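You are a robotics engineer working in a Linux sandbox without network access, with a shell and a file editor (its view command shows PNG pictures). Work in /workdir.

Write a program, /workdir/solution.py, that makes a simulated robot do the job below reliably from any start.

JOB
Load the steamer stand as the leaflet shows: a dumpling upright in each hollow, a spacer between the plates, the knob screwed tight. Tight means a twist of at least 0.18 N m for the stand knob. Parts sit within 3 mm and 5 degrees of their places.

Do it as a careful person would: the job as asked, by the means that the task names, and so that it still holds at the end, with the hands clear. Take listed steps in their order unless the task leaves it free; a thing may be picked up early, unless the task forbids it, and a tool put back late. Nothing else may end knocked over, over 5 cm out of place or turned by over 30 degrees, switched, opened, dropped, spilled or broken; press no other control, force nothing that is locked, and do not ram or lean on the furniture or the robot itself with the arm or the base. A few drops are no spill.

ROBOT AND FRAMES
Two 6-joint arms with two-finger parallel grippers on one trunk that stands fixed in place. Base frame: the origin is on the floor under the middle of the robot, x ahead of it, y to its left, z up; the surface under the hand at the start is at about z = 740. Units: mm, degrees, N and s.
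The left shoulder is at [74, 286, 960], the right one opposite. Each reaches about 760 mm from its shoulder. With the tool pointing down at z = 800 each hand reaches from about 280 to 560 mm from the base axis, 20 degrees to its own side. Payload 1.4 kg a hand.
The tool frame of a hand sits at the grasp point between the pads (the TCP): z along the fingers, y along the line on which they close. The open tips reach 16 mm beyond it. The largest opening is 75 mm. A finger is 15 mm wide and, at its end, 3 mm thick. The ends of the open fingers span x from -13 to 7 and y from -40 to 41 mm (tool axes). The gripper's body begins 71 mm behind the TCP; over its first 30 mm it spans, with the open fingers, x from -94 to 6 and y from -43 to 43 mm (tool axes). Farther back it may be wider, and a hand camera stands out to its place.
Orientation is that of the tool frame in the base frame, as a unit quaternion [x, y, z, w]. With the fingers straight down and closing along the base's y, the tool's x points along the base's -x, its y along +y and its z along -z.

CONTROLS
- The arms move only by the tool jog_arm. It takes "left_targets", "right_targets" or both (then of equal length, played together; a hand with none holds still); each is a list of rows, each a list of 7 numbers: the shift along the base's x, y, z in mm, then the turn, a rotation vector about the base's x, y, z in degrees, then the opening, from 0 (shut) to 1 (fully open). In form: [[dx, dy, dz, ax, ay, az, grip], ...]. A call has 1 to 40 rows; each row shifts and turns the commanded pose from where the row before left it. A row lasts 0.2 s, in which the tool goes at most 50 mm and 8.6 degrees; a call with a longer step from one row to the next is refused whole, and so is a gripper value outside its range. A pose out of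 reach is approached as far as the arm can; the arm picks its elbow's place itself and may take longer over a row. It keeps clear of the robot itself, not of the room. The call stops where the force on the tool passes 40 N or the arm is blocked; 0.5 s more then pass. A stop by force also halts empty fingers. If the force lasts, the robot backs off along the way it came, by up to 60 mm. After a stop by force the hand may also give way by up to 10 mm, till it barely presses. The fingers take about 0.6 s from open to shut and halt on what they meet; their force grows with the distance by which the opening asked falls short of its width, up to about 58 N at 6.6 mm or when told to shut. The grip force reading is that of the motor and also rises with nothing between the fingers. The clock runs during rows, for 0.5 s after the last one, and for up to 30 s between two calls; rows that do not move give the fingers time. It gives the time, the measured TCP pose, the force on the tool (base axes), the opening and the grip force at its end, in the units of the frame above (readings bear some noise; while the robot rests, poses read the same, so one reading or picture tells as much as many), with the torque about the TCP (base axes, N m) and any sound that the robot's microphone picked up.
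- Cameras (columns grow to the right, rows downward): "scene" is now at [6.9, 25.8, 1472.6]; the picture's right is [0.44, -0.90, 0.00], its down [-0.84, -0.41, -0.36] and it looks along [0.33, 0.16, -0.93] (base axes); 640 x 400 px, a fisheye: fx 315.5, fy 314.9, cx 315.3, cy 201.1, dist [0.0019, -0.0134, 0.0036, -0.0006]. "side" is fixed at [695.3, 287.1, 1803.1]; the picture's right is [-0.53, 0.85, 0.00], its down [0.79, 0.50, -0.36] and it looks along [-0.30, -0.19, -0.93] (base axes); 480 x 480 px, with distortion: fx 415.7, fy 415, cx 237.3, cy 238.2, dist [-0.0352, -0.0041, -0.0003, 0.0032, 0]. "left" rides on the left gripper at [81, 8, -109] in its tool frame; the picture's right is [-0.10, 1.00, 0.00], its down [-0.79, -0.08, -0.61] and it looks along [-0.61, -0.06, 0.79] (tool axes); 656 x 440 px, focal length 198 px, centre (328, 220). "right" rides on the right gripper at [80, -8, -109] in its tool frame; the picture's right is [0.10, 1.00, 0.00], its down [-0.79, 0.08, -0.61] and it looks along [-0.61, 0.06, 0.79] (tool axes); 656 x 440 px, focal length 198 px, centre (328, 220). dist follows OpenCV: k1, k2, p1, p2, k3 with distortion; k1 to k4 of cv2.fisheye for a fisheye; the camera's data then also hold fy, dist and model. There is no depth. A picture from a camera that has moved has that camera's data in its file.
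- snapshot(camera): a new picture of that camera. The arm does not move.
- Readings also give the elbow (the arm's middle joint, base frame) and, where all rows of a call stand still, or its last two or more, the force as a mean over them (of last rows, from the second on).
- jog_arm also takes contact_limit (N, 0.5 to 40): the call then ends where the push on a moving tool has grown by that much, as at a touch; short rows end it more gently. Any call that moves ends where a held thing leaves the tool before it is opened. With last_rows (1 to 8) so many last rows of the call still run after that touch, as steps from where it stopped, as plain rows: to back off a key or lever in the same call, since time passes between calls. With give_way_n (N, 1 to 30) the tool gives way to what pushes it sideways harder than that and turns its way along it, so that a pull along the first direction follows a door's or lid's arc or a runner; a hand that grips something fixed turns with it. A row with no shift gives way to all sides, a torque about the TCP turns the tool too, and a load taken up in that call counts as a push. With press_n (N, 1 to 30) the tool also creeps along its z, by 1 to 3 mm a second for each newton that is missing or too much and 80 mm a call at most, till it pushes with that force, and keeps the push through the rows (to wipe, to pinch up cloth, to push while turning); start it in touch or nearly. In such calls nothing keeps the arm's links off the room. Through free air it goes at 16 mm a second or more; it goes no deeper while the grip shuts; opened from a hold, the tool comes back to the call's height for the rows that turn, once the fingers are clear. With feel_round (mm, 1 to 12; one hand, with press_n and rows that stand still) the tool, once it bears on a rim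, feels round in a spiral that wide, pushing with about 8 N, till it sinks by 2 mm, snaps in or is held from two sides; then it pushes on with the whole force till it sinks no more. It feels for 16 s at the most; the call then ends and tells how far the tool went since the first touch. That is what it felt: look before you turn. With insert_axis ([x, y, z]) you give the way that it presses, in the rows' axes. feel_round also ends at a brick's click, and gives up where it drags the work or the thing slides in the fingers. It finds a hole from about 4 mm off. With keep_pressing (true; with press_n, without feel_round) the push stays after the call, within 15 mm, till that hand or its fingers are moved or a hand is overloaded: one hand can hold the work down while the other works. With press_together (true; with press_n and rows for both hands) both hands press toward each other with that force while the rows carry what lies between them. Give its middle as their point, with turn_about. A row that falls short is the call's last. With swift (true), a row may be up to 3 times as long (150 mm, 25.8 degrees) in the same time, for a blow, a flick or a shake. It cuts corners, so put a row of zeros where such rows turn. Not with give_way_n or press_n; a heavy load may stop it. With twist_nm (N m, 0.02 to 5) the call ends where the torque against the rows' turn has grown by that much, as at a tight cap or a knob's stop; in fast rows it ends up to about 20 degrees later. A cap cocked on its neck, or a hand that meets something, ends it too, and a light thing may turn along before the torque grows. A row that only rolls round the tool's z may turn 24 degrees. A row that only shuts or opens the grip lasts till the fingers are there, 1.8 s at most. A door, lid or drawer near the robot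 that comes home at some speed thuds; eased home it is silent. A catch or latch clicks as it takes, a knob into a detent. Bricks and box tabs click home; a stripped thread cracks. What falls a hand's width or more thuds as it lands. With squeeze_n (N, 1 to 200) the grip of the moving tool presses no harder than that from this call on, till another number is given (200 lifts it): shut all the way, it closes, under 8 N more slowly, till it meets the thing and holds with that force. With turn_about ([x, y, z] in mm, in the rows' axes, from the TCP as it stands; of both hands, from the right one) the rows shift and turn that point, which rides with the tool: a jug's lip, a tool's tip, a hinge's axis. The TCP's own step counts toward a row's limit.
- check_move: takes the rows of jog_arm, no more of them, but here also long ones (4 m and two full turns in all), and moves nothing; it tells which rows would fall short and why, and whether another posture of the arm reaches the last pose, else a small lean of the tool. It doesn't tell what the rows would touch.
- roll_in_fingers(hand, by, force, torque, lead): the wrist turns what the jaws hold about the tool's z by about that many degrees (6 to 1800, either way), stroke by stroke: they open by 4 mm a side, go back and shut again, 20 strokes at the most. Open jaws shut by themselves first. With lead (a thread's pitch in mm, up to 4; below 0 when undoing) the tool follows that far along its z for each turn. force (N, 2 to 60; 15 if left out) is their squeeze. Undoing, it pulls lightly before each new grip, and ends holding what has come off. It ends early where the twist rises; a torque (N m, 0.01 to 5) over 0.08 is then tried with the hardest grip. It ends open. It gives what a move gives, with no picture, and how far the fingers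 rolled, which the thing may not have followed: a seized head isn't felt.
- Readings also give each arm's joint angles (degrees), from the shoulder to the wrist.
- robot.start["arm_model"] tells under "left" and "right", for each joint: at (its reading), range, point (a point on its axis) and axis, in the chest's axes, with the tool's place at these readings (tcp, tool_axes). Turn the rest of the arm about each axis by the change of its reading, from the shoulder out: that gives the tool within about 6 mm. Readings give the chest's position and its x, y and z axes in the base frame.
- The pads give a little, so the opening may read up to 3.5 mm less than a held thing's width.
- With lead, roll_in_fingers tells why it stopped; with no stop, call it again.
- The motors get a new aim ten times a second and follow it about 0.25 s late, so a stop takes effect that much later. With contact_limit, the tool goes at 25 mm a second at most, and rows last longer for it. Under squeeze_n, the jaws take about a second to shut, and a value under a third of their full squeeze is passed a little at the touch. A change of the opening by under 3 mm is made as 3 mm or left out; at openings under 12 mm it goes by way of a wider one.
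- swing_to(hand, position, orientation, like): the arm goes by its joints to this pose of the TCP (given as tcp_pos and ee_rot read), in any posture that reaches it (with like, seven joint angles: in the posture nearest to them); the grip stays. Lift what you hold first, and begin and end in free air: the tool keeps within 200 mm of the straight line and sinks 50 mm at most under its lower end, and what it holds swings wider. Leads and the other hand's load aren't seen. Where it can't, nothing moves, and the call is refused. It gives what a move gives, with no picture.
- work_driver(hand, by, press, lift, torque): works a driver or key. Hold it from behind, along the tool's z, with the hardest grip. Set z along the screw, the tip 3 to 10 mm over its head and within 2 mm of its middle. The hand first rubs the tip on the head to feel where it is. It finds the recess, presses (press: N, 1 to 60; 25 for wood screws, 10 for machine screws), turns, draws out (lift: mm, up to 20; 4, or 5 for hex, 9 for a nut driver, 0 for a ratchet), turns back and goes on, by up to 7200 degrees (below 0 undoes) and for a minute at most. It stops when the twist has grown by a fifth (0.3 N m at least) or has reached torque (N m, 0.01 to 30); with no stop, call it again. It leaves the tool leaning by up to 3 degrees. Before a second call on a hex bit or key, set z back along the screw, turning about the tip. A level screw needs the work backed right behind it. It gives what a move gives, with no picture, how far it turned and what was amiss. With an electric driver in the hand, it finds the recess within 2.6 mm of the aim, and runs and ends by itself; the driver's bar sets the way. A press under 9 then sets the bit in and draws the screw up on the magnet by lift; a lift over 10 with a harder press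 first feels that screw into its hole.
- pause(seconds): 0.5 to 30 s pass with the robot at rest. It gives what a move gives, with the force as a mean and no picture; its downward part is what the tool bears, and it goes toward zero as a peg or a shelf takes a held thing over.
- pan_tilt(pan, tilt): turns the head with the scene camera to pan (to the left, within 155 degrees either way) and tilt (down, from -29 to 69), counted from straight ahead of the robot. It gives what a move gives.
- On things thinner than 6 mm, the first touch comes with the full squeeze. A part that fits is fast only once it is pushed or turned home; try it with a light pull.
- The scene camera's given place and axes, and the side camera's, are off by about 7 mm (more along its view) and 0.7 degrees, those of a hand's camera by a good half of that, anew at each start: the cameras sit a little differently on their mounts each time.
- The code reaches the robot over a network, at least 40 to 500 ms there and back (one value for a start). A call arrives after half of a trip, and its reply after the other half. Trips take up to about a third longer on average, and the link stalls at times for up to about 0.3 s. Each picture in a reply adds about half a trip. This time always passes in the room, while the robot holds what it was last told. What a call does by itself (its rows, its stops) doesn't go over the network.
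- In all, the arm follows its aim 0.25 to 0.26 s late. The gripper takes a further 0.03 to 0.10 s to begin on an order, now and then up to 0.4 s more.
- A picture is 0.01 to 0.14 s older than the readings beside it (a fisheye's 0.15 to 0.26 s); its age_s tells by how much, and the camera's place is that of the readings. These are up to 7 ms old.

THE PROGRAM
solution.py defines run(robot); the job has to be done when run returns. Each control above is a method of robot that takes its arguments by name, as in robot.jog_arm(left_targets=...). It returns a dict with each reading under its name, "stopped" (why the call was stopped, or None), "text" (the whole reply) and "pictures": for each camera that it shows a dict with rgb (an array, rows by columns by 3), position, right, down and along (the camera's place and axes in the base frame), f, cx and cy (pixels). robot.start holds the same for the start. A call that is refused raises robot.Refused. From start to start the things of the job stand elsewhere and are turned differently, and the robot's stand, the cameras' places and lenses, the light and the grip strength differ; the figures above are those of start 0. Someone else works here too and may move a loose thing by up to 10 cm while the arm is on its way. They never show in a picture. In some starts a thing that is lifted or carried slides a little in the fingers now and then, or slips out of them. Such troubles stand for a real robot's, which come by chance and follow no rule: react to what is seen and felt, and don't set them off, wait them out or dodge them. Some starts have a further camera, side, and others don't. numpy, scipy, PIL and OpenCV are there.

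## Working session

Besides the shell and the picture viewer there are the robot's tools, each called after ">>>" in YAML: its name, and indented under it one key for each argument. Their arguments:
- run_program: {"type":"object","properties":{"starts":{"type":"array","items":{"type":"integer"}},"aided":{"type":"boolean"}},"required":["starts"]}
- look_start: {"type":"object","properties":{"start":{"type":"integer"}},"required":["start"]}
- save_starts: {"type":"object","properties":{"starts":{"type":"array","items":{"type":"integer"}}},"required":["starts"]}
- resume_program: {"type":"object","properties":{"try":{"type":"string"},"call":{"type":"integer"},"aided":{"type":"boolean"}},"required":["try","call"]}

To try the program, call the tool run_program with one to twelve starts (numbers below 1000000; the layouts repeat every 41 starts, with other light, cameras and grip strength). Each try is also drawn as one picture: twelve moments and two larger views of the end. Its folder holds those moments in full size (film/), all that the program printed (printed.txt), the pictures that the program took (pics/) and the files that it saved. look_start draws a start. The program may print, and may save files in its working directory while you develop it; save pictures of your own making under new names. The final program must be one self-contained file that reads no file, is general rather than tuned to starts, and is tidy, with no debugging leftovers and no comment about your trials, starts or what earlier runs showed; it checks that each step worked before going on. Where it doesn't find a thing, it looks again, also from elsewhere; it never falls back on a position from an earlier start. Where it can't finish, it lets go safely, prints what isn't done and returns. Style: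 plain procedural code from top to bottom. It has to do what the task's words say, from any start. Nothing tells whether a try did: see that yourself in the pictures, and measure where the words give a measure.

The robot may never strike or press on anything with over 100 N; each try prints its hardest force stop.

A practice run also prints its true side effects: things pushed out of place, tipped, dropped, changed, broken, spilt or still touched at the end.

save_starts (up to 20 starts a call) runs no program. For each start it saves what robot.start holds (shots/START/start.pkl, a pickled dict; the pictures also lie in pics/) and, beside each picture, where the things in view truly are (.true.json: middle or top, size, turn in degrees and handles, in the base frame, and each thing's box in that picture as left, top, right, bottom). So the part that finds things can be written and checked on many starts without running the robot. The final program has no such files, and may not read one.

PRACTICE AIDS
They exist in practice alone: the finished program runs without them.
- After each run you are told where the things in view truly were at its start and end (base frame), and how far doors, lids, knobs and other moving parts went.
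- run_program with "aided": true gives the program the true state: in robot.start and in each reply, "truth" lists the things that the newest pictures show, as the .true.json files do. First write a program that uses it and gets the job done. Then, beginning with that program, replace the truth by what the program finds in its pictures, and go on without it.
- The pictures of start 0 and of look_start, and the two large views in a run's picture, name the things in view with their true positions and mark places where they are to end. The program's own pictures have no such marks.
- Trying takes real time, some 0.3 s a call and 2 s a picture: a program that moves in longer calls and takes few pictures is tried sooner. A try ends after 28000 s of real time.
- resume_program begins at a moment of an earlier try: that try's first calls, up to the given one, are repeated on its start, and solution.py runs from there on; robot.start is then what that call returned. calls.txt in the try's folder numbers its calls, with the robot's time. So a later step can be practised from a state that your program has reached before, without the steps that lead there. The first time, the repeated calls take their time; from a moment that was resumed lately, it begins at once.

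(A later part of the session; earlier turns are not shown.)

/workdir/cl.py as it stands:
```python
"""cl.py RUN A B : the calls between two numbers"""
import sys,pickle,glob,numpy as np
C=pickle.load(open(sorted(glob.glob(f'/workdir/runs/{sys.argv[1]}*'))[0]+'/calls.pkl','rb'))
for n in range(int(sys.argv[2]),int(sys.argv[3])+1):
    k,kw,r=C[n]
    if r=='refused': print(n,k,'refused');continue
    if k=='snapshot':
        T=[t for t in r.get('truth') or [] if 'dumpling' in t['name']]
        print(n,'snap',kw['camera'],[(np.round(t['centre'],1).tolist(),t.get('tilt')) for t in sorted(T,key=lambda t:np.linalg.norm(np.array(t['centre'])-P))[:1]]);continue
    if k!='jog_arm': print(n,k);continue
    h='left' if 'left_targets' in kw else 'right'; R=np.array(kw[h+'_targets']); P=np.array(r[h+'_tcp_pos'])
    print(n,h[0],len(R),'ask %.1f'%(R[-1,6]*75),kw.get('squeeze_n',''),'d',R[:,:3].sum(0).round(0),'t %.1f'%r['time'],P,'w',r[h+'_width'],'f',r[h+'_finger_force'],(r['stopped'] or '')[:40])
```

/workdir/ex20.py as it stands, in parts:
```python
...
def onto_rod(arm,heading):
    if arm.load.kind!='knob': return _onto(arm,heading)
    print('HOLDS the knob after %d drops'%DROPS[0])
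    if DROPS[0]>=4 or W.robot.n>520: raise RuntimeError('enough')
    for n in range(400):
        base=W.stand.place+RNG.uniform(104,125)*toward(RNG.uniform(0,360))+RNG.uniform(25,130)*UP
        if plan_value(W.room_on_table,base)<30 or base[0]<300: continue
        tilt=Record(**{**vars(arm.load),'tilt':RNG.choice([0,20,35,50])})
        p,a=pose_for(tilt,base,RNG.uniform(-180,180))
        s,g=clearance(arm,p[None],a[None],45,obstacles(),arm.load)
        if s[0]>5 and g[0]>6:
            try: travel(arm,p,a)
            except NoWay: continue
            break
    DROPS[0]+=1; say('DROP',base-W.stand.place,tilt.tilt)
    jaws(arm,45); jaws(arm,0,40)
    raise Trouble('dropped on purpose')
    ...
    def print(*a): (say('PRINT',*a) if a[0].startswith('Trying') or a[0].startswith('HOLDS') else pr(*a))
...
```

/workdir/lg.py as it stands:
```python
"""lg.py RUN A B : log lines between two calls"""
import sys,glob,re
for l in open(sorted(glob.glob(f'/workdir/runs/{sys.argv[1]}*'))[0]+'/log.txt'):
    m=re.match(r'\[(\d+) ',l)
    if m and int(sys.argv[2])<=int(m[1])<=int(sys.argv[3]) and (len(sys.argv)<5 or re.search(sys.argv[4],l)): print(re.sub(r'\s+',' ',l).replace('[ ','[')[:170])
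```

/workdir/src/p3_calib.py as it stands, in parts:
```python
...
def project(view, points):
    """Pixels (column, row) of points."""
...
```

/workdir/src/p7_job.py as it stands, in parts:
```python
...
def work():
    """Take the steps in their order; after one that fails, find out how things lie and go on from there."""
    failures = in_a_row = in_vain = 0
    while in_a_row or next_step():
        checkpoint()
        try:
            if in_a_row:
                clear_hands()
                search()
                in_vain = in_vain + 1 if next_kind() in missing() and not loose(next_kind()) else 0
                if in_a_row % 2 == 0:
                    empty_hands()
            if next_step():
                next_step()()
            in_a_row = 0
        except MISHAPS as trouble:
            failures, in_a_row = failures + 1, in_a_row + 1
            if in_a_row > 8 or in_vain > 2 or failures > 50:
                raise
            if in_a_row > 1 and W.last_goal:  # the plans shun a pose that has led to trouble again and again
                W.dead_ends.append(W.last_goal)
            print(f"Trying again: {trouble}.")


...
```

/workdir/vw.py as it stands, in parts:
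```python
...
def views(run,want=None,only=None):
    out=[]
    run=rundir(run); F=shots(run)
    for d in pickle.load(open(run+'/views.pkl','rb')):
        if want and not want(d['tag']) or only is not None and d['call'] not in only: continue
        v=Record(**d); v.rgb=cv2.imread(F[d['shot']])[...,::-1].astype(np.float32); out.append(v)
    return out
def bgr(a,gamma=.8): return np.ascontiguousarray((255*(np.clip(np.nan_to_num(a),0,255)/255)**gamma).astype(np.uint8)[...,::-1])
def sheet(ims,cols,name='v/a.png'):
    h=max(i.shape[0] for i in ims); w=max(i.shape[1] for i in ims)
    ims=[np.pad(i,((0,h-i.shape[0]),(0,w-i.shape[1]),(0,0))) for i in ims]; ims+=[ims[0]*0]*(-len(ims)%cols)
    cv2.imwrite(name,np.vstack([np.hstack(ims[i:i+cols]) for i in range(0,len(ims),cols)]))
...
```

>>> run_program:
  starts: [656,659,661,663,667,669,672,674]
  aided: true

```text
start 656: the program ran to its end; ended at 1053 s after 513 calls; force stops 0; side effects: steam knob is still touched; picture: runs/064_start656/film.png
truly, at the start (base frame, mm): steamer stand middle [475.0, 20.0, 824.0], turned 41.0 degrees; steamer plate middle [346.0, 215.0, 754.0], turned -90.0 degrees; rice dumpling middle [315.0, -153.0, 764.0], turned -86.0 degrees; rice dumpling middle [319.0, -221.0, 764.0], turned -49.0 degrees; rice dumpling middle [324.0, -288.0, 764.0], turned -12.0 degrees; rice dumpling middle [328.0, -356.0, 764.0], turned 25.0 degrees; brass spacer middle [636.0, -52.0, 752.0], turned -112.0 degrees; steamer plate middle [382.0, 470.0, 754.0], turned -95.0 degrees; rice dumpling middle [382.0, -148.0, 764.0], turned -49.0 degrees; rice dumpling middle [387.0, -216.0, 764.0], turned -12.0 degrees; rice dumpling middle [392.0, -284.0, 764.0], turned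 25.0 degrees; rice dumpling middle [396.0, -352.0, 764.0], turned 62.0 degrees; brass spacer middle [605.0, -131.0, 752.0], turned -62.0 degrees; steamer plate middle [518.0, 315.0, 754.0], turned -50.0 degrees; rice dumpling middle [450.0, -144.0, 764.0], turned -12.0 degrees; rice dumpling middle [455.0, -211.0, 764.0], turned 25.0 degrees
truly, at the end (base frame, mm): steamer stand middle [301.0, 31.0, 824.0], turned 26.0 degrees; steamer plate middle [301.0, 31.0, 776.0], turned -48.0 degrees; rice dumpling middle [315.0, -153.0, 764.0], turned -86.0 degrees; rice dumpling middle [319.0, -221.0, 764.0], turned -49.0 degrees; rice dumpling middle [324.0, -288.0, 764.0], turned -12.0 degrees; rice dumpling middle [328.0, -356.0, 764.0], turned 25.0 degrees; brass spacer middle [301.0, 31.0, 854.0], turned -82.0 degrees; steamer plate middle [301.0, 30.0, 880.0], turned -138.0 degrees; rice dumpling middle [382.0, -148.0, 764.0], turned -49.0 degrees; rice dumpling middle [387.0, -216.0, 764.0], turned -12.0 degrees; rice dumpling middle [392.0, -284.0, 764.0], turned 25.0 degrees; rice dumpling middle [396.0, -352.0, 764.0], turned 62.0 degrees; brass spacer middle [301.0, 30.0, 802.0], turned -13.0 degrees; steamer plate middle [301.0, 30.0, 828.0], turned -138.0 degrees; rice dumpling middle [450.0, -144.0, 764.0], turned -12.0 degrees; rice dumpling middle [455.0, -211.0, 764.0], turned 25.0 degrees
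real 770 cpu 126

start 659: the program ran to its end; ended at 1009 s after 497 calls; force stops 0; side effects: steam knob is still touched; picture: runs/064_start659/film.png
truly, at the start (base frame, mm): steamer stand middle [573.0, 194.0, 824.0], turned 125.0 degrees; steamer plate middle [396.0, 395.0, 754.0], turned -82.0 degrees; rice dumpling middle [378.0, 15.0, 764.0], turned -93.0 degrees; rice dumpling middle [374.0, -53.0, 764.0], turned -56.0 degrees; rice dumpling middle [370.0, -121.0, 764.0], turned -19.0 degrees; rice dumpling middle [366.0, -189.0, 764.0], turned 18.0 degrees; brass spacer middle [663.0, 62.0, 752.0], turned -121.0 degrees; steamer plate middle [412.0, 651.0, 754.0], turned -64.0 degrees; rice dumpling middle [445.0, 11.0, 764.0], turned -56.0 degrees; rice dumpling middle [442.0, -57.0, 764.0], turned -19.0 degrees; rice dumpling middle [438.0, -125.0, 764.0], turned 18.0 degrees; rice dumpling middle [434.0, -192.0, 764.0], turned 55.0 degrees; brass spacer middle [587.0, 32.0, 752.0], turned -102.0 degrees; steamer plate middle [580.0, 448.0, 754.0], turned -52.0 degrees; rice dumpling middle [513.0, 7.0, 764.0], turned -19.0 degrees; rice dumpling middle [509.0, -61.0, 764.0], turned 18.0 degrees
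truly, at the end (base frame, mm): steamer stand middle [381.0, 168.0, 824.0], turned 104.0 degrees; steamer plate middle [381.0, 167.0, 776.0], turned -112.0 degrees; rice dumpling middle [378.0, 15.0, 764.0], turned -93.0 degrees; rice dumpling middle [374.0, -53.0, 764.0], turned -56.0 degrees; rice dumpling middle [370.0, -121.0, 764.0], turned -19.0 degrees; rice dumpling middle [366.0, -189.0, 764.0], turned 18.0 degrees; brass spacer middle [381.0, 168.0, 802.0], turned -101.0 degrees; steamer plate middle [381.0, 167.0, 880.0], turned -112.0 degrees; rice dumpling middle [445.0, 11.0, 764.0], turned -56.0 degrees; rice dumpling middle [442.0, -57.0, 764.0], turned -19.0 degrees; rice dumpling middle [438.0, -125.0, 764.0], turned 18.0 degrees; rice dumpling middle [434.0, -192.0, 764.0], turned 55.0 degrees; brass spacer middle [381.0, 167.0, 854.0], turned -121.0 degrees; steamer plate middle [381.0, 167.0, 828.0], turned -22.0 degrees; rice dumpling middle [513.0, 7.0, 764.0], turned -19.0 degrees; rice dumpling middle [509.0, -61.0, 764.0], turned 18.0 degrees
real 741 cpu 110

start 661: the program ran to its end; ended at 1144 s after 564 calls; force stops 0; side effects: steam knob is still touched; picture: runs/064_start661/film.png
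truly, at the start (base frame, mm): steamer stand middle [493.0, 194.0, 824.0], turned -150.0 degrees; steamer plate middle [348.0, 396.0, 754.0], turned -93.0 degrees; rice dumpling middle [310.0, 48.0, 764.0], turned -92.0 degrees; rice dumpling middle [308.0, -20.0, 764.0], turned -55.0 degrees; rice dumpling middle [307.0, -88.0, 764.0], turned -18.0 degrees; rice dumpling middle [305.0, -156.0, 764.0], turned 19.0 degrees; brass spacer middle [629.0, 80.0, 752.0], turned 24.0 degrees; steamer plate middle [355.0, 610.0, 754.0], turned -67.0 degrees; rice dumpling middle [378.0, 46.0, 764.0], turned -55.0 degrees; rice dumpling middle [376.0, -22.0, 764.0], turned -18.0 degrees; rice dumpling middle [375.0, -90.0, 764.0], turned 19.0 degrees; rice dumpling middle [373.0, -158.0, 764.0], turned 56.0 degrees; brass spacer middle [556.0, 50.0, 752.0], turned 97.0 degrees; steamer plate middle [518.0, 515.0, 754.0], turned -50.0 degrees; rice dumpling middle [446.0, 44.0, 764.0], turned -18.0 degrees; rice dumpling middle [444.0, -24.0, 764.0], turned 19.0 degrees
truly, at the end (base frame, mm): steamer stand middle [310.0, 176.0, 824.0], turned -160.0 degrees; steamer plate middle [310.0, 175.0, 776.0], turned -26.0 degrees; rice dumpling middle [310.0, 48.0, 764.0], turned -92.0 degrees; rice dumpling middle [308.0, -20.0, 764.0], turned -55.0 degrees; rice dumpling middle [307.0, -88.0, 764.0], turned -18.0 degrees; rice dumpling middle [305.0, -156.0, 764.0], turned 19.0 degrees; brass spacer middle [310.0, 176.0, 854.0], turned 18.0 degrees; steamer plate middle [311.0, 176.0, 880.0], turned -109.0 degrees; rice dumpling middle [378.0, 46.0, 764.0], turned -55.0 degrees; rice dumpling middle [376.0, -22.0, 764.0], turned -18.0 degrees; rice dumpling middle [375.0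, -90.0, 764.0], turned 19.0 degrees; rice dumpling middle [373.0, -158.0, 764.0], turned 56.0 degrees; steamer plate middle [310.0, 176.0, 828.0], turned -116.0 degrees; rice dumpling middle [446.0, 44.0, 764.0], turned -18.0 degrees; rice dumpling middle [444.0, -24.0, 764.0], turned 19.0 degrees; rice dumpling middle [443.0, -92.0, 764.0], turned 56.0 degrees
real 843 cpu 146

start 663: the program ran to its end; ended at 1269 s after 576 calls; force stops 0; side effects: steam knob is still touched; picture: runs/064_start663/film.png
truly, at the start (base frame, mm): steamer stand middle [486.0, 96.0, 824.0], turned -76.0 degrees; steamer plate middle [383.0, 283.0, 754.0], turned -83.0 degrees; rice dumpling middle [305.0, -74.0, 764.0], turned -93.0 degrees; rice dumpling middle [301.0, -142.0, 764.0], turned -56.0 degrees; rice dumpling middle [298.0, -210.0, 764.0], turned -19.0 degrees; rice dumpling middle [294.0, -278.0, 764.0], turned 18.0 degrees; brass spacer middle [608.0, 63.0, 752.0], turned -111.0 degrees; steamer plate middle [393.0, 538.0, 754.0], turned -87.0 degrees; rice dumpling middle [373.0, -78.0, 764.0], turned -56.0 degrees; rice dumpling middle [369.0, -146.0, 764.0], turned -19.0 degrees; rice dumpling middle [366.0, -214.0, 764.0], turned 18.0 degrees; rice dumpling middle [362.0, -282.0, 764.0], turned 55.0 degrees; brass spacer middle [618.0, -61.0, 752.0], turned -89.0 degrees; steamer plate middle [518.0, 415.0, 754.0], turned -50.0 degrees; rice dumpling middle [441.0, -82.0, 764.0], turned -19.0 degrees; rice dumpling middle [437.0, -149.0, 764.0], turned 18.0 degrees
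truly, at the end (base frame, mm): steamer stand middle [328.0, 78.0, 824.0], turned -90.0 degrees; steamer plate middle [328.0, 77.0, 776.0], turned -39.0 degrees; rice dumpling middle [305.0, -74.0, 764.0], turned -93.0 degrees; rice dumpling middle [301.0, -142.0, 764.0], turned -56.0 degrees; rice dumpling middle [298.0, -210.0, 764.0], turned -19.0 degrees; rice dumpling middle [294.0, -278.0, 764.0], turned 18.0 degrees; brass spacer middle [329.0, 77.0, 802.0], turned -107.0 degrees; steamer plate middle [328.0, 77.0, 880.0], turned -129.0 degrees; rice dumpling middle [373.0, -78.0, 764.0], turned -56.0 degrees; rice dumpling middle [369.0, -146.0, 764.0], turned -19.0 degrees; rice dumpling middle [366.0, -214.0, 764.0], turned 18.0 degrees; rice dumpling middle [362.0, -282.0, 764.0], turned 55.0 degrees; brass spacer middle [328.0, 78.0, 854.0], turned -59.0 degrees; steamer plate middle [328.0, 78.0, 828.0], turned -129.0 degrees; rice dumpling middle [441.0, -82.0, 764.0], turned -19.0 degrees; rice dumpling middle [437.0, -149.0, 764.0], turned 18.0 degrees
real 846 cpu 117

start 667: the program ran to its end; ended at 1416 s after 658 calls; force stops 0; side effects: none; picture: runs/064_start667/film.png
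truly, at the start (base frame, mm): steamer stand middle [538.0, 66.0, 824.0], turned -116.0 degrees; steamer plate middle [335.0, 180.0, 754.0], turned -93.0 degrees; rice dumpling middle [301.0, -147.0, 764.0], turned -91.0 degrees; rice dumpling middle [300.0, -215.0, 764.0], turned -54.0 degrees; rice dumpling middle [299.0, -283.0, 764.0], turned -17.0 degrees; rice dumpling middle [298.0, -351.0, 764.0], turned 20.0 degrees; brass spacer middle [518.0, -176.0, 752.0], turned -62.0 degrees; steamer plate middle [421.0, 477.0, 754.0], turned -76.0 degrees; rice dumpling middle [369.0, -148.0, 764.0], turned -54.0 degrees; rice dumpling middle [368.0, -216.0, 764.0], turned -17.0 degrees; rice dumpling middle [367.0, -284.0, 764.0], turned 20.0 degrees; rice dumpling middle [366.0, -352.0, 764.0], turned 57.0 degrees; brass spacer middle [582.0, -135.0, 752.0], turned 122.0 degrees; steamer plate middle [518.0, 315.0, 754.0], turned -50.0 degrees; rice dumpling middle [437.0, -149.0, 764.0], turned -17.0 degrees; rice dumpling middle [436.0, -217.0, 764.0], turned 20.0 degrees
truly, at the end (base frame, mm): steamer stand middle [305.0, -17.0, 824.0], turned -140.0 degrees; steamer plate middle [305.0, -17.0, 776.0], turned -40.0 degrees; rice dumpling middle [301.0, -147.0, 764.0], turned -91.0 degrees; rice dumpling middle [300.0, -215.0, 764.0], turned -54.0 degrees; rice dumpling middle [299.0, -283.0, 764.0], turned -17.0 degrees; rice dumpling middle [298.0, -351.0, 764.0], turned 20.0 degrees; brass spacer middle [305.0, -17.0, 802.0], turned -26.0 degrees; steamer plate middle [305.0, -17.0, 880.0], turned -130.0 degrees; rice dumpling middle [369.0, -148.0, 764.0], turned -54.0 degrees; rice dumpling middle [368.0, -216.0, 764.0], turned -17.0 degrees;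 rice dumpling middle [367.0, -284.0, 764.0], turned 20.0 degrees; rice dumpling middle [366.0, -352.0, 764.0], turned 57.0 degrees; brass spacer middle [305.0, -17.0, 854.0], turned 156.0 degrees; steamer plate middle [305.0, -17.0, 828.0], turned -130.0 degrees; rice dumpling middle [563.0, -320.0, 760.0], turned -79.0 degrees; rice dumpling middle [436.0, -217.0, 764.0], turned 20.0 degrees
real 945 cpu 178

start 669: the program ran to its end; ended at 1114 s after 464 calls; force stops 0; side effects: steam knob is still touched; picture: runs/064_start669/film.png
truly, at the start (base frame, mm): steamer stand middle [578.0, 107.0, 824.0], turned -16.0 degrees; steamer plate middle [384.0, 249.0, 754.0], turned -90.0 degrees; rice dumpling middle [329.0, -93.0, 764.0], turned -88.0 degrees; rice dumpling middle [332.0, -161.0, 764.0], turned -51.0 degrees; rice dumpling middle [335.0, -229.0, 764.0], turned -14.0 degrees; rice dumpling middle [337.0, -297.0, 764.0], turned 23.0 degrees; brass spacer middle [610.0, -41.0, 752.0], turned -137.0 degrees; steamer plate middle [401.0, 468.0, 754.0], turned -71.0 degrees; rice dumpling middle [397.0, -91.0, 764.0], turned -51.0 degrees; rice dumpling middle [400.0, -158.0, 764.0], turned -14.0 degrees; rice dumpling middle [403.0, -226.0, 764.0], turned 23.0 degrees; rice dumpling middle [405.0, -294.0, 764.0], turned 60.0 degrees; brass spacer middle [595.0, -144.0, 752.0], turned -116.0 degrees; steamer plate middle [568.0, 365.0, 754.0], turned -50.0 degrees; rice dumpling middle [465.0, -88.0, 764.0], turned -14.0 degrees; rice dumpling middle [468.0, -156.0, 764.0], turned 23.0 degrees
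truly, at the end (base frame, mm): steamer stand middle [347.0, 72.0, 824.0], turned -26.0 degrees; steamer plate middle [347.0, 71.0, 776.0], turned -129.0 degrees; rice dumpling middle [329.0, -93.0, 764.0], turned -88.0 degrees; rice dumpling middle [332.0, -161.0, 764.0], turned -51.0 degrees; rice dumpling middle [335.0, -229.0, 764.0], turned -14.0 degrees; rice dumpling middle [337.0, -297.0, 764.0], turned 23.0 degrees; brass spacer middle [347.0, 71.0, 854.0], turned -117.0 degrees; steamer plate middle [346.0, 72.0, 880.0], turned -128.0 degrees; rice dumpling middle [397.0, -91.0, 764.0], turned -51.0 degrees; rice dumpling middle [400.0, -158.0, 764.0], turned -14.0 degrees; rice dumpling middle [403.0, -226.0, 764.0], turned 23.0 degrees; rice dumpling middle [405.0, -294.0, 764.0], turned 60.0 degrees; brass spacer middle [348.0, 72.0, 802.0], turned -85.0 degrees; steamer plate middle [347.0, 71.0, 828.0], turned -129.0 degrees; rice dumpling middle [465.0, -88.0, 764.0], turned -14.0 degrees; rice dumpling middle [468.0, -156.0, 764.0], turned 23.0 degrees
real 754 cpu 104

start 672: the program ran to its end; ended at 1759 s after 741 calls; force stops 0; side effects: steam knob on the floor; picture: runs/064_start672/film.png
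truly, at the start (base frame, mm): steamer stand middle [528.0, 138.0, 824.0], turned -106.0 degrees; steamer plate middle [396.0, 315.0, 754.0], turned -90.0 degrees; rice dumpling middle [342.0, -45.0, 764.0], turned -89.0 degrees; rice dumpling middle [343.0, -113.0, 764.0], turned -52.0 degrees; rice dumpling middle [344.0, -181.0, 764.0], turned -15.0 degrees; rice dumpling middle [344.0, -249.0, 764.0], turned 22.0 degrees; brass spacer middle [659.0, -41.0, 752.0], turned -108.0 degrees; steamer plate middle [438.0, 572.0, 754.0], turned -52.0 degrees; rice dumpling middle [410.0, -45.0, 764.0], turned -52.0 degrees; rice dumpling middle [411.0, -113.0, 764.0], turned -15.0 degrees; rice dumpling middle [412.0, -181.0, 764.0], turned 22.0 degrees; rice dumpling middle [412.0, -249.0, 764.0], turned 59.0 degrees; brass spacer middle [572.0, -119.0, 752.0], turned -66.0 degrees; steamer plate middle [587.0, 385.0, 754.0], turned -50.0 degrees; rice dumpling middle [478.0, -44.0, 764.0], turned -15.0 degrees; rice dumpling middle [479.0, -112.0, 764.0], turned 22.0 degrees
truly, at the end (base frame, mm): steamer stand middle [351.0, 174.0, 824.0], turned -115.0 degrees; steamer plate middle [350.0, 174.0, 776.0], turned -31.0 degrees; rice dumpling middle [342.0, -45.0, 764.0], turned -89.0 degrees; rice dumpling middle [343.0, -113.0, 764.0], turned -52.0 degrees; rice dumpling middle [344.0, -181.0, 764.0], turned -15.0 degrees; rice dumpling middle [344.0, -249.0, 764.0], turned 22.0 degrees; brass spacer middle [351.0, 173.0, 802.0], turned -135.0 degrees; steamer plate middle [351.0, 174.0, 880.0], turned -122.0 degrees; rice dumpling middle [410.0, -45.0, 764.0], turned -52.0 degrees; rice dumpling middle [411.0, -113.0, 764.0], turned -15.0 degrees; rice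 dumpling middle [412.0, -181.0, 764.0], turned 22.0 degrees; rice dumpling middle [412.0, -249.0, 764.0], turned 59.0 degrees; brass spacer middle [351.0, 175.0, 854.0], turned -45.0 degrees; steamer plate middle [351.0, 173.0, 828.0], turned -31.0 degrees; rice dumpling middle [478.0, -44.0, 764.0], turned -15.0 degrees; rice dumpling middle [479.0, -112.0, 764.0], turned 22.0 degrees
real 1049 cpu 183

start 674: the program ran to its end; ended at 1587 s after 664 calls; force stops 0; side effects: steam knob on the floor; steam stand is still touched; picture: runs/064_start674/film.png
truly, at the start (base frame, mm): steamer stand middle [497.0, 171.0, 824.0], turned 48.0 degrees; steamer plate middle [399.0, 363.0, 754.0], turned -89.0 degrees; rice dumpling middle [352.0, 11.0, 764.0], turned -90.0 degrees; rice dumpling middle [351.0, -57.0, 764.0], turned -53.0 degrees; rice dumpling middle [351.0, -125.0, 764.0], turned -16.0 degrees; rice dumpling middle [351.0, -193.0, 764.0], turned 21.0 degrees; brass spacer middle [616.0, 102.0, 752.0], turned -100.0 degrees; steamer plate middle [418.0, 591.0, 754.0], turned -83.0 degrees; rice dumpling middle [420.0, 11.0, 764.0], turned -53.0 degrees; rice dumpling middle [419.0, -57.0, 764.0], turned -16.0 degrees; rice dumpling middle [419.0, -125.0, 764.0], turned 21.0 degrees; rice dumpling middle [419.0, -193.0, 764.0], turned 58.0 degrees; brass spacer middle [646.0, 48.0, 752.0], turned -121.0 degrees; steamer plate middle [568.0, 465.0, 754.0], turned -50.0 degrees; rice dumpling middle [488.0, 11.0, 764.0], turned -16.0 degrees; rice dumpling middle [487.0, -57.0, 764.0], turned 21.0 degrees
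truly, at the end (base frame, mm): steamer stand middle [369.0, 157.0, 824.0], turned 44.0 degrees; steamer plate middle [369.0, 157.0, 776.0], turned 66.0 degrees; rice dumpling middle [352.0, 11.0, 764.0], turned -90.0 degrees; rice dumpling middle [351.0, -57.0, 764.0], turned -53.0 degrees; rice dumpling middle [351.0, -125.0, 764.0], turned -16.0 degrees; rice dumpling middle [351.0, -193.0, 764.0], turned 21.0 degrees; brass spacer middle [369.0, 157.0, 802.0], turned -90.0 degrees; steamer plate middle [369.0, 157.0, 880.0], turned -115.0 degrees; rice dumpling middle [420.0, 11.0, 764.0], turned -53.0 degrees; rice dumpling middle [419.0, -57.0, 764.0], turned -16.0 degrees; rice dumpling middle [419.0, -125.0, 764.0], turned 21.0 degrees; rice dumpling middle [419.0, -193.0, 764.0], turned 58.0 degrees; brass spacer middle [369.0, 157.0, 854.0], turned -123.0 degrees; steamer plate middle [370.0, 157.0, 828.0], turned -114.0 degrees; rice dumpling middle [488.0, 11.0, 764.0], turned -16.0 degrees; rice dumpling middle [487.0, -57.0, 764.0], turned 21.0 degrees
real 920 cpu 157
```

```bash
cd /workdir; for r in runs/064*; do echo "== $r"; grep -E "DROP|DRAG|HOLDS|Trying|Giving|TURN|Error" $r/log.txt | grep -v "on purpose" | sed -E 's/PRINT //; s/Trying again: //; s/ +/ /g; s/ [0-9]+s\]/]/; s/(\.[0-9])[0-9]+/\1/g; s/HOLDS the knob after/OK/' | cut -c1-62 | tr '\n' ';'; echo; done
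```

```text
== runs/064_start656
[250] OK 0 drops;[251] DROP [ 52.5 -94.2 74.1] 35;[311] OK 1 drops;[313] DROP [109.4 -41.6 79.3] 35;[389] OK 2 drops;[390] DROP [88.6 85.7 84.3] 35;[438] OK 3 drops;[439] DROP [ 43.4 109.3 77. ] 35;[458] the right arm cannot reach [260. 225. 811.].;[460] the right arm cannot reach [260. 225. 811.].;[513] OK 4 drops;
== runs/064_start659
[47] the stand is not where it was.;[241] the left arm stopped short: stopped in row 7 (left hand);[287] OK 0 drops;[289] DROP [-52.1 101.5 59.9] 0;[339] OK 1 drops;[340] DROP [ 62.2 106.1 101.9] 35;[416] OK 2 drops;[417] DROP [-58.1 108.9 91.1] 0;[445] OK 3 drops;[447] DROP [ 40.3 114.9 105.9] 35;[497] OK 4 drops;
== runs/064_start661
[47] the stand is not where it was.;[248] OK 0 drops;[249] DROP [ -9.1 123.3 110.8] 35;[280] the knob has left the fingers.;[315] the knob has left the fingers.;[381] the left hand keeps missing its aim.;[400] the knob has left the fingers.;[472] OK 1 drops;[473] DROP [97.7 39.2 80.8] 0;[510] TURN 9.0;[530] DRAG [-43.4 -11.6 0. ] left 14.9 317.8 cost 13.5 8.9;[564] OK 2 drops;
== runs/064_start663
[273] OK 0 drops;[274] DROP [ -0.6 109.5 48.7] 0;[342] OK 1 drops;[343] DROP [ 10.7 117.8 127.0] 20;[411] OK 2 drops;[412] DROP [ 87.4 -79.3 51.4] 0;[478] the knob is not where it was.;[576] OK 3 drops;
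== runs/064_start667
[212] the left arm stopped short: stopped in row 7 (left hand);[281] OK 0 drops;[282] DROP [120.9 21.3 62.4] 0;[352] OK 1 drops;[353] DROP [ 91.8 -49.5 121.6] 0;[403] OK 2 drops;[404] DROP [104. -46.8 55.2] 0;[490] the knob has left the fingers.;[658] the knob is not where it was.;
== runs/064_start669
[47] the stand is not where it was.;[259] OK 0 drops;[261] DROP [104.6 58.8 39.7] 0;[305] OK 1 drops;[306] DROP [ 49.5 106.8 102.8] 20;[373] OK 2 drops;[374] DROP [-25.3 122.3 104.8] 20;[418] OK 3 drops;[419] DROP [106.5 51.3 128.5] 0;[464] OK 4 drops;
== runs/064_start672
[179] the spacer is not where it was.;[281] OK 0 drops;[282] DROP [99.8 50.6 81.6] 20;[381] OK 1 drops;[382] DROP [107.6 -6.4 102.1] 0;[406] OK 2 drops;[407] DROP [88.7 74.2 32.6] 0;[468] OK 3 drops;[469] DROP [ 19.4 104.8 125.9] 35;[595] DRAG [ 38.9 -22.5 0. ] left 14.9 -9.9 cost 19.6 9.0;[611] no knob has been found.;[725] DRAG [-47.5 82.2 0. ] left 14.9 -10.4 cost 4.8 8.9;[741] no knob has been found.;
== runs/064_start674
[262] OK 0 drops;[263] DROP [110.5 11.7 98.5] 0;[310] OK 1 drops;[311] DROP [-12.3 111.1 106.7] 50;[396] the knob has left the fingers.;[456] the knob has left the fingers.;[554] the knob has left the fingers.;[580] the knob is not where it was.;[664] the knob has left the fingers.;
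```

```bash
cd /workdir && ls && python3 final.py 2>&1 | tail && awk 'length>130' solution.py | head && wc -l solution.py
```

```text
aik.py
ba0.py
bak
bl.py
bl2.py
build.sh
casts.py
cg.py
cl.py
devlib.py
dl.py
dn.py
e1.py
e2.py
e3.py
e4.py
e5.py
ed.py
en.py
ex1.py
ex10.py
ex11.py
ex12.py
ex13.py
ex14.py
ex15.py
ex16.py
ex17.py
ex18.py
ex19.py
ex2.py
ex20.py
ex3.py
ex4.py
ex5.py
ex6.py
ex7.py
ex8.py
ex9.py
fd.pkl
fd1.py
fd2.py
final.py
final_061.py
fit0.py
fit1.py
fr0.py
fr1.py
fr2.py
g1.py
g15.py
g2.py
g3.py
g4.py
g5.py
gr.py
gs.py
gs10.py
gs11.py
gs12.py
gs13.py
gs14.py
gs15.py
gs2.py
gs3.py
gs4.py
gs5.py
gs6.py
gs7.py
gs8.py
gs9.py
gv.py
gz.py
hb.py
hb2.py
hb3.py
hol.pkl
hv.py
kin.py
knobs.pkl
lg.py
lst.py
m1.py
m2.py
m3.py
m4.py
m5.py
m6.py
nz.py
nz2.py
nz3.py
nz4.py
nz5.py
nz6.py
nz7.py
o0.txt
o1.txt
o2.txt
off.py
pe.py
pe2.py
pe3.py
pe4.py
pics
pl.pkl
pl0.py
pl1.py
pl2.py
pl3.py
pl4.py
pl5.py
ps.pkl
pt.py
pw.py
q1.py
q2.py
q3.py
q4.py
q5.py
rp.py
runs
shots
show.py
sight9.pkl
sl.py
slam0.py
solution.py
sp1.py
src
start0
states.txt
t1.py
t2.py
t3.py
t4.py
th.py
tl.py
tl2.py
tr.py
u1.py
u2.py
u3.py
v
vw.py
w1.py
w2.py
w3.py
w4.py
w5.py
w6.py
w7.py
w8.py
w9.py
wrap1.py
unused top: ['_']
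attrs never read: set()
2605 lines; longest 130 over 130: 0
2604 solution.py
```

```bash
cd /workdir && python3 lg.py 064_start674 370 400 2>&1 | cut -c1-220 | tail -50; python3 cl.py 064_start674 380 400 2>&1 | cut -c1-250 | tail -30
```

```text
[372 826s] identify knob ['0.12 84 -48', '0.08 84 -59', '0.08 84 -36', '0.06 84 -23'] -0.04 
[372 826s] spot knob True (array([320.04, 228.03, 887.2 ]), array([-3.38, 21.62, -1.47]), 84) 0.88 0.45 0.00 doubt 0.35 T none 
[372 826s] UPRIGHT knob [320.04 228.03 887.2 ] 84 -48 -> [334. -304. 741.15] right pick 111 -20.0 50 -40 left 6 -60.0 cost 10.2 10.7 
[378 848s] identify knob [] [] 
[378 848s] spot knob False False 0.89 0.13 0.00 doubt 1.88 T none 
[384 867s] spot knob True (array([320.02, 228.18, 887.2 ]), array([-0.02, 0.16, 0. ]), 84) 0.78 0.80 0.00 doubt 0.49 T none 
[391 890s] down [-0.48 0.08 -2.54] [1.9 3.3 0.2] 
[393 895s] down [-0.71 -0.07 -0.92] [2. 1.9 0.6] 
[396 899s] grip [-0.21 0.78 0.74] 0.0 40.0 
[396 899s] PRINT Trying again: the knob has left the fingers. 
[400 904s] stack [-0.33 0.28 0.18] -0.2 12 doubt 2.55 T [2.6 -3.2 -0.2] tilt 0 
380 r 5 ask 44.0  d [-38.  -6.   5.] t 859.6 [ 195.7 -536.7 1066.7] w 43.7 f 0.1 
381 l 1 ask 50.0  d [-1. -2. -2.] t 860.6 [ 195.3  535.2 1065.8] w 49.9 f 0.0 
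382 l 1 ask 50.0  d [0. 0. 0.] t 861.7 [ 195.3  535.2 1065.9] w 49.9 f 0.1 
383 l 22 ask 50.0  d [ 142. -331. -122.] t 867.0 [336.3 207.8 945.2] w 49.9 f 0.1 
384 snap left [([352.0, 11.0, 764.0], 0)]
385 l 21 ask 50.0  d [-140.  334.  127.] t 873.1 [ 194.9  534.8 1063.1] w 49.9 f 0.1 
386 r 1 ask 44.0  d [ 3. -2. -4.] t 874.2 [ 195.1 -537.2 1067.9] w 43.7 f 0.1 
387 r 1 ask 44.0  d [0. 0. 0.] t 875.3 [ 195.1 -537.2 1067.9] w 43.7 f 0.1 
388 r 40 ask 44.0  d [ 148.  740. -107.] t 884.2 [347.9 199.3 968.8] w 43.7 f 0.0 
389 r 4 ask 44.0  d [-23.  22.  -3.] t 885.8 [324.1 220.7 967.5] w 43.7 f 0.1 
390 r 5 ask 44.0  d [ 14.   2. -31.] t 887.7 [332.1 226.  936.2] w 43.7 f 0.1 
391 r 9 ask 44.0  d [ 1. -1. 15.] t 890.3 [333.6 224.8 927.6] w 43.7 f 0.1 
392 r 6 ask 44.0  d [ -4.   3. -18.] t 892.5 [331.7 226.  934.9] w 43.7 f 0.0 
393 r 9 ask 44.0  d [-5.  2. 16.] t 895.1 [331.  226.5 926. ] w 43.7 f 0.0 
394 r 1 ask 44.0  d [  6.  -2. -12.] t 896.1 [331.7 226.  925.3] w 43.7 f 0.0 
395 r 5 ask 0.0  d [0. 0. 0.] t 899.0 [331.3 226.1 925.4] w 0.0 f 40.0 
396 snap right [([352.0, 11.0, 764.0], 0)]
397 r 1 ask 0.0  d [ 0. -0. -1.] t 900.9 [331.3 226.2 925.5] w 0.0 f 40.1 
398 r 1 ask 36.0  d [0. 0. 0.] t 902.2 [331.7 226.1 925.7] w 35.9 f 0.1 
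399 r 5 ask 36.0  d [ 4. -2. 42.] t 904.1 [334.3 224.3 947. ] w 35.9 f 0.1 
400 snap right [([352.0, 11.0, 764.0], 0)]
```

```bash
cd /workdir && python3 lg.py 064_start674 300 372 2>&1 | cut -c1-200 | tail -50; cat vw.py | head -60; ls runs/064_start674 | head -20
```

```text
[302 654s] spot knob True (array([459.7 , 273.15, 740. ]), array([0.74, -0.29, 0. ]), 0) 1.00 0.93 0.00 doubt 0.22 T none 
[304 659s] down [-2.18 0.85 -1.82] [-2.5 -0.3 1.9] 
[308 664s] grip [2.45 0.58 2.61] 29.2 36.1 
[308 664s] outline 0.51 0.95 
[308 664s] in hand knob True [-0.19 0.03] [0. 0. 0.] 29.2 36.1 T none 
[310 667s] outline 0.51 0.97 
[310 667s] in hand knob True [0.08 -0.23] [0. 0. 0.] 29.2 36.0 T none 
[310 667s] PRINT HOLDS the knob after 1 drops 
[311 676s] DROP [-12.34 111.12 106.75] 50 
[313 678s] PRINT [313] heard: thud 
[314 679s] PRINT [314] heard: thud, thud 
[315 682s] PRINT Trying again: dropped on purpose. 
[319 686s] stack [14.29 -23.89 -0. ] -24.2 0 doubt 0.61 T [-11.2 20.8 0. ] tilt 0 
[319 686s] identify knob [] [] 
[327 706s] stack [0.37 -0.05 -0.91] -0.0 18 doubt 0.37 T [2.6 -3. 0.9] tilt 0 
[331 715s] stack [0.18 0.25 -0.73] -0.0 19 doubt 0.43 T [2.5 -3.3 0.7] tilt 0 
[331 715s] identify knob ['0.07 84 -84', '0.06 84 -59', '0.05 84 -72', '0.05 84 -48'] -0.06 
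[331 715s] found knob [308.44 155.36 885.81] 84.0 T none 
[335 727s] identify knob ['-0.07 84 -144', '-0.12 84 -12'] -0.07 
[335 727s] spot knob False False 1.00 0.31 0.00 doubt 0.62 T none 
[339 732s] identify knob ['-0.04 84 0', '-0.04 84 -144', '-0.07 84 -12', '-0.10 84 -156'] -0.04 
[339 732s] spot knob False False 1.00 0.30 0.00 doubt 0.36 T none 
[343 741s] identify knob ['-0.01 84 -36', '-0.06 84 132', '-0.08 84 -59', '-0.09 0 0'] -0.09 
[343 741s] spot knob False False 0.73 0.40 0.00 doubt 0.50 T none 
[348 757s] identify knob [] [] 
[348 757s] spot knob False False 1.00 0.45 0.00 doubt 1.06 T none 
[354 778s] identify knob [] [] 
[354 778s] spot knob False False 1.00 0.09 0.00 doubt 0.52 T none 
[359 797s] stack [-0.41 -0.28 -0.83] 0.0 20 doubt 0.43 T [2.9 -3. 0.8] tilt 0 
[368 820s] stack [0.63 -0.1 -0.94] 0.0 24 doubt 0.56 T [2.3 -2.9 0.9] tilt 0 
[368 820s] identify knob ['0.02 84 36', '-0.03 84 48', '-0.04 180 0', '-0.05 84 144'] -0.15 
[368 820s] found knob [323.42 206.41 888.66] 84.0 T none 
[372 826s] identify knob ['0.12 84 -48', '0.08 84 -59', '0.08 84 -36', '0.06 84 -23'] -0.04 
[372 826s] spot knob True (array([320.04, 228.03, 887.2 ]), array([-3.38, 21.62, -1.47]), 84) 0.88 0.45 0.00 doubt 0.35 T none 
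[372 826s] UPRIGHT knob [320.04 228.03 887.2 ] 84 -48 -> [334. -304. 741.15] right pick 111 -20.0 50 -40 left 6 -60.0 cost 10.2 10.7 
import pickle,glob,cv2,numpy as np,sys
exec(''.join(open(f).read() for f in sorted(glob.glob('/workdir/src/p*.py'))))
np.set_printoptions(precision=2,suppress=True,linewidth=170)
W.arms={'left':Record(side=1,foot=np.array([60,300,960.])),'right':Record(side=-1,foot=np.array([60,-300,960.]))}; W.tray=None
def rundir(run): return sorted(glob.glob(f'/workdir/runs/{run}*'))[0]
def shots(run):
    num=lambda f:int(f.split('/')[-1].split('_')[0]); F=sorted(glob.glob(run+'/pics/*.png'),key=num)
    n=sum(len(r.get('pictures') or {}) for k,_,r in pickle.load(open(run+'/calls.pkl','rb'))[1:] if r!='refused')
    return F[len(F)-n:]
def calls(run): return pickle.load(open(rundir(run)+'/calls.pkl','rb'))
def views(run,want=None,only=None):
    out=[]
    run=rundir(run); F=shots(run)
    for d in pickle.load(open(run+'/views.pkl','rb')):
        if want and not want(d['tag']) or only is not None and d['call'] not in only: continue
        v=Record(**d); v.rgb=cv2.imread(F[d['shot']])[...,::-1].astype(np.float32); out.append(v)
    return out
def bgr(a,gamma=.8): return np.ascontiguousarray((255*(np.clip(np.nan_to_num(a),0,255)/255)**gamma).astype(np.uint8)[...,::-1])
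def sheet(ims,cols,name='v/a.png'):
    h=max(i.shape[0] for i in ims); w=max(i.shape[1] for i in ims)
    ims=[np.pad(i,((0,h-i.shape[0]),(0,w-i.shape[1]),(0,0))) for i in ims]; ims+=[ims[0]*0]*(-len(ims)%cols)
    cv2.imwrite(name,np.vstack([np.hstack(ims[i:i+cols]) for i in range(0,len(ims),cols)]))
def crop(v,c,half,k,pts=(),label=None):
    c=np.round(c); t=(np.arange(2*half*k)+.5)/k-half
    s=-1 if v.camera!='scene' else 1
    px=np.dstack(np.meshgrid(c[0]+s*t,c[1]+s*t)).astype('f4')
    im=bgr(cv2.remap(v.rgb,px[...,0],px[...,1],cv2.INTER_CUBIC))
    for n,P in enumerate(pts):
        for p in np.reshape(P,(-1,2)):
            if np.isfinite(p).all(): cv2.circle(im,tuple(np.clip(np.round((s*(p-c)+half)*k-.5),-99,9999).astype(int).tolist()),1,[(0,255,0),(255,128,0),(0,255,255),(255,0,255)][n%4],-1)
    cv2.putText(im,label if label is not None else f'{v.tag} {v.call}',(3,13),0,.45,(255,255,0))
    return im
def side(v,c,half,z0,z1,k,label=None,ticks=10):
    """picture resampled on the vertical plane through c facing the camera; k px per mm"""
    d=unit((np.array([c[0],c[1],0])-v.place)*[1,1,0]); r=np.array([d[1],-d[0],0])
    u,z=np.meshgrid(np.arange(-half*k,half*k+1)/k,z1-np.arange(0,(z1-z0)*k+1)/k)
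    px=project(v,np.array([c[0],c[1],0])+u[...,None]*r+z[...,None]*UP).astype('f4')
    im=bgr(cv2.remap(v.rgb,px[...,0],px[...,1],cv2.INTER_CUBIC))
    for zz in range(int(np.ceil(z0/ticks)*ticks),int(z1)+1,ticks):
        y=int(round((z1-zz)*k)); cv2.line(im,(0,y),(8,y),(0,255,0)); cv2.putText(im,str(zz),(9,y+4),0,.35,(0,255,0))
    for uu in range(-int(half//5*5),int(half)+1,5):
        x=int(round((uu+half)*k)); cv2.line(im,(x,im.shape[0]-1),(x,im.shape[0]-(16 if uu==0 else 9 if uu%10==0 else 5)),(0,255,255))
    cv2.putText(im,label if label is not None else f'{v.tag} {v.call}',(40,13),0,.45,(255,255,0))
    return im
def top(v,c,half,k,label=None,pts=()):
    g=level_grid(c,half,1/k,c[2]); px=project(v,g).astype('f4')
    im=bgr(cv2.remap(v.rgb,px[...,0],px[...,1],cv2.INTER_CUBIC))
    for n,P in enumerate(pts):
        for p in np.reshape(P,(-1,np.shape(P)[-1])):
            cv2.circle(im,(int(round((p[0]-c[0]+half)*k)),int(round((p[1]-c[1]+half)*k))),1,[(0,255,0),(255,128,0),(0,255,255),(255,0,255)][n%4],-1)
    cv2.putText(im,label if label is not None else f'{v.tag} {v.call}',(3,13),0,.45,(255,255,0))
    return im
def tri(obs):
    A=np.zeros((3,3));b=np.zeros(3)
    for v,px in obs:
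        d=rays(v,px); M=np.eye(3)-np.outer(d,d); A+=M; b+=M@v.place
    p=np.linalg.solve(A,b); return p,[project(v,p)-px for v,px in obs]
def plot(pts,title='',w=260,h=300):
    """pts: (x,y,colour index,filled)"""
    im=np.full((h,w,3),255,np.uint8)
calls.pkl
calls.txt
film
film.png
log.txt
pics
printed.txt
solution.py
views.pkl
```

```bash
cd /workdir && cat > z1.py <<'E'
from vw import *
V=views('064_start674',only=[319,327,331,368,372,384])
ims=[]
for v in V:
    print(v.call,v.tag,v.camera)
    im=bgr(v.rgb)
    p=project(v,np.array([320.,228,887]))
    if np.isfinite(p).all(): cv2.circle(im,tuple(p.astype(int).tolist()),12,(0,255,0),1)
    cv2.putText(im,f'{v.call} {v.tag}',(3,13),0,.5,(255,255,0))
    ims.append(im)
sheet(ims[:6],2)
E
python3 z1.py 2>&1 | tail -20
```

```text
319 search_views left
327 views_of left
331 views_of left
368 search_views left
372 views_of left
384 views_of left
```

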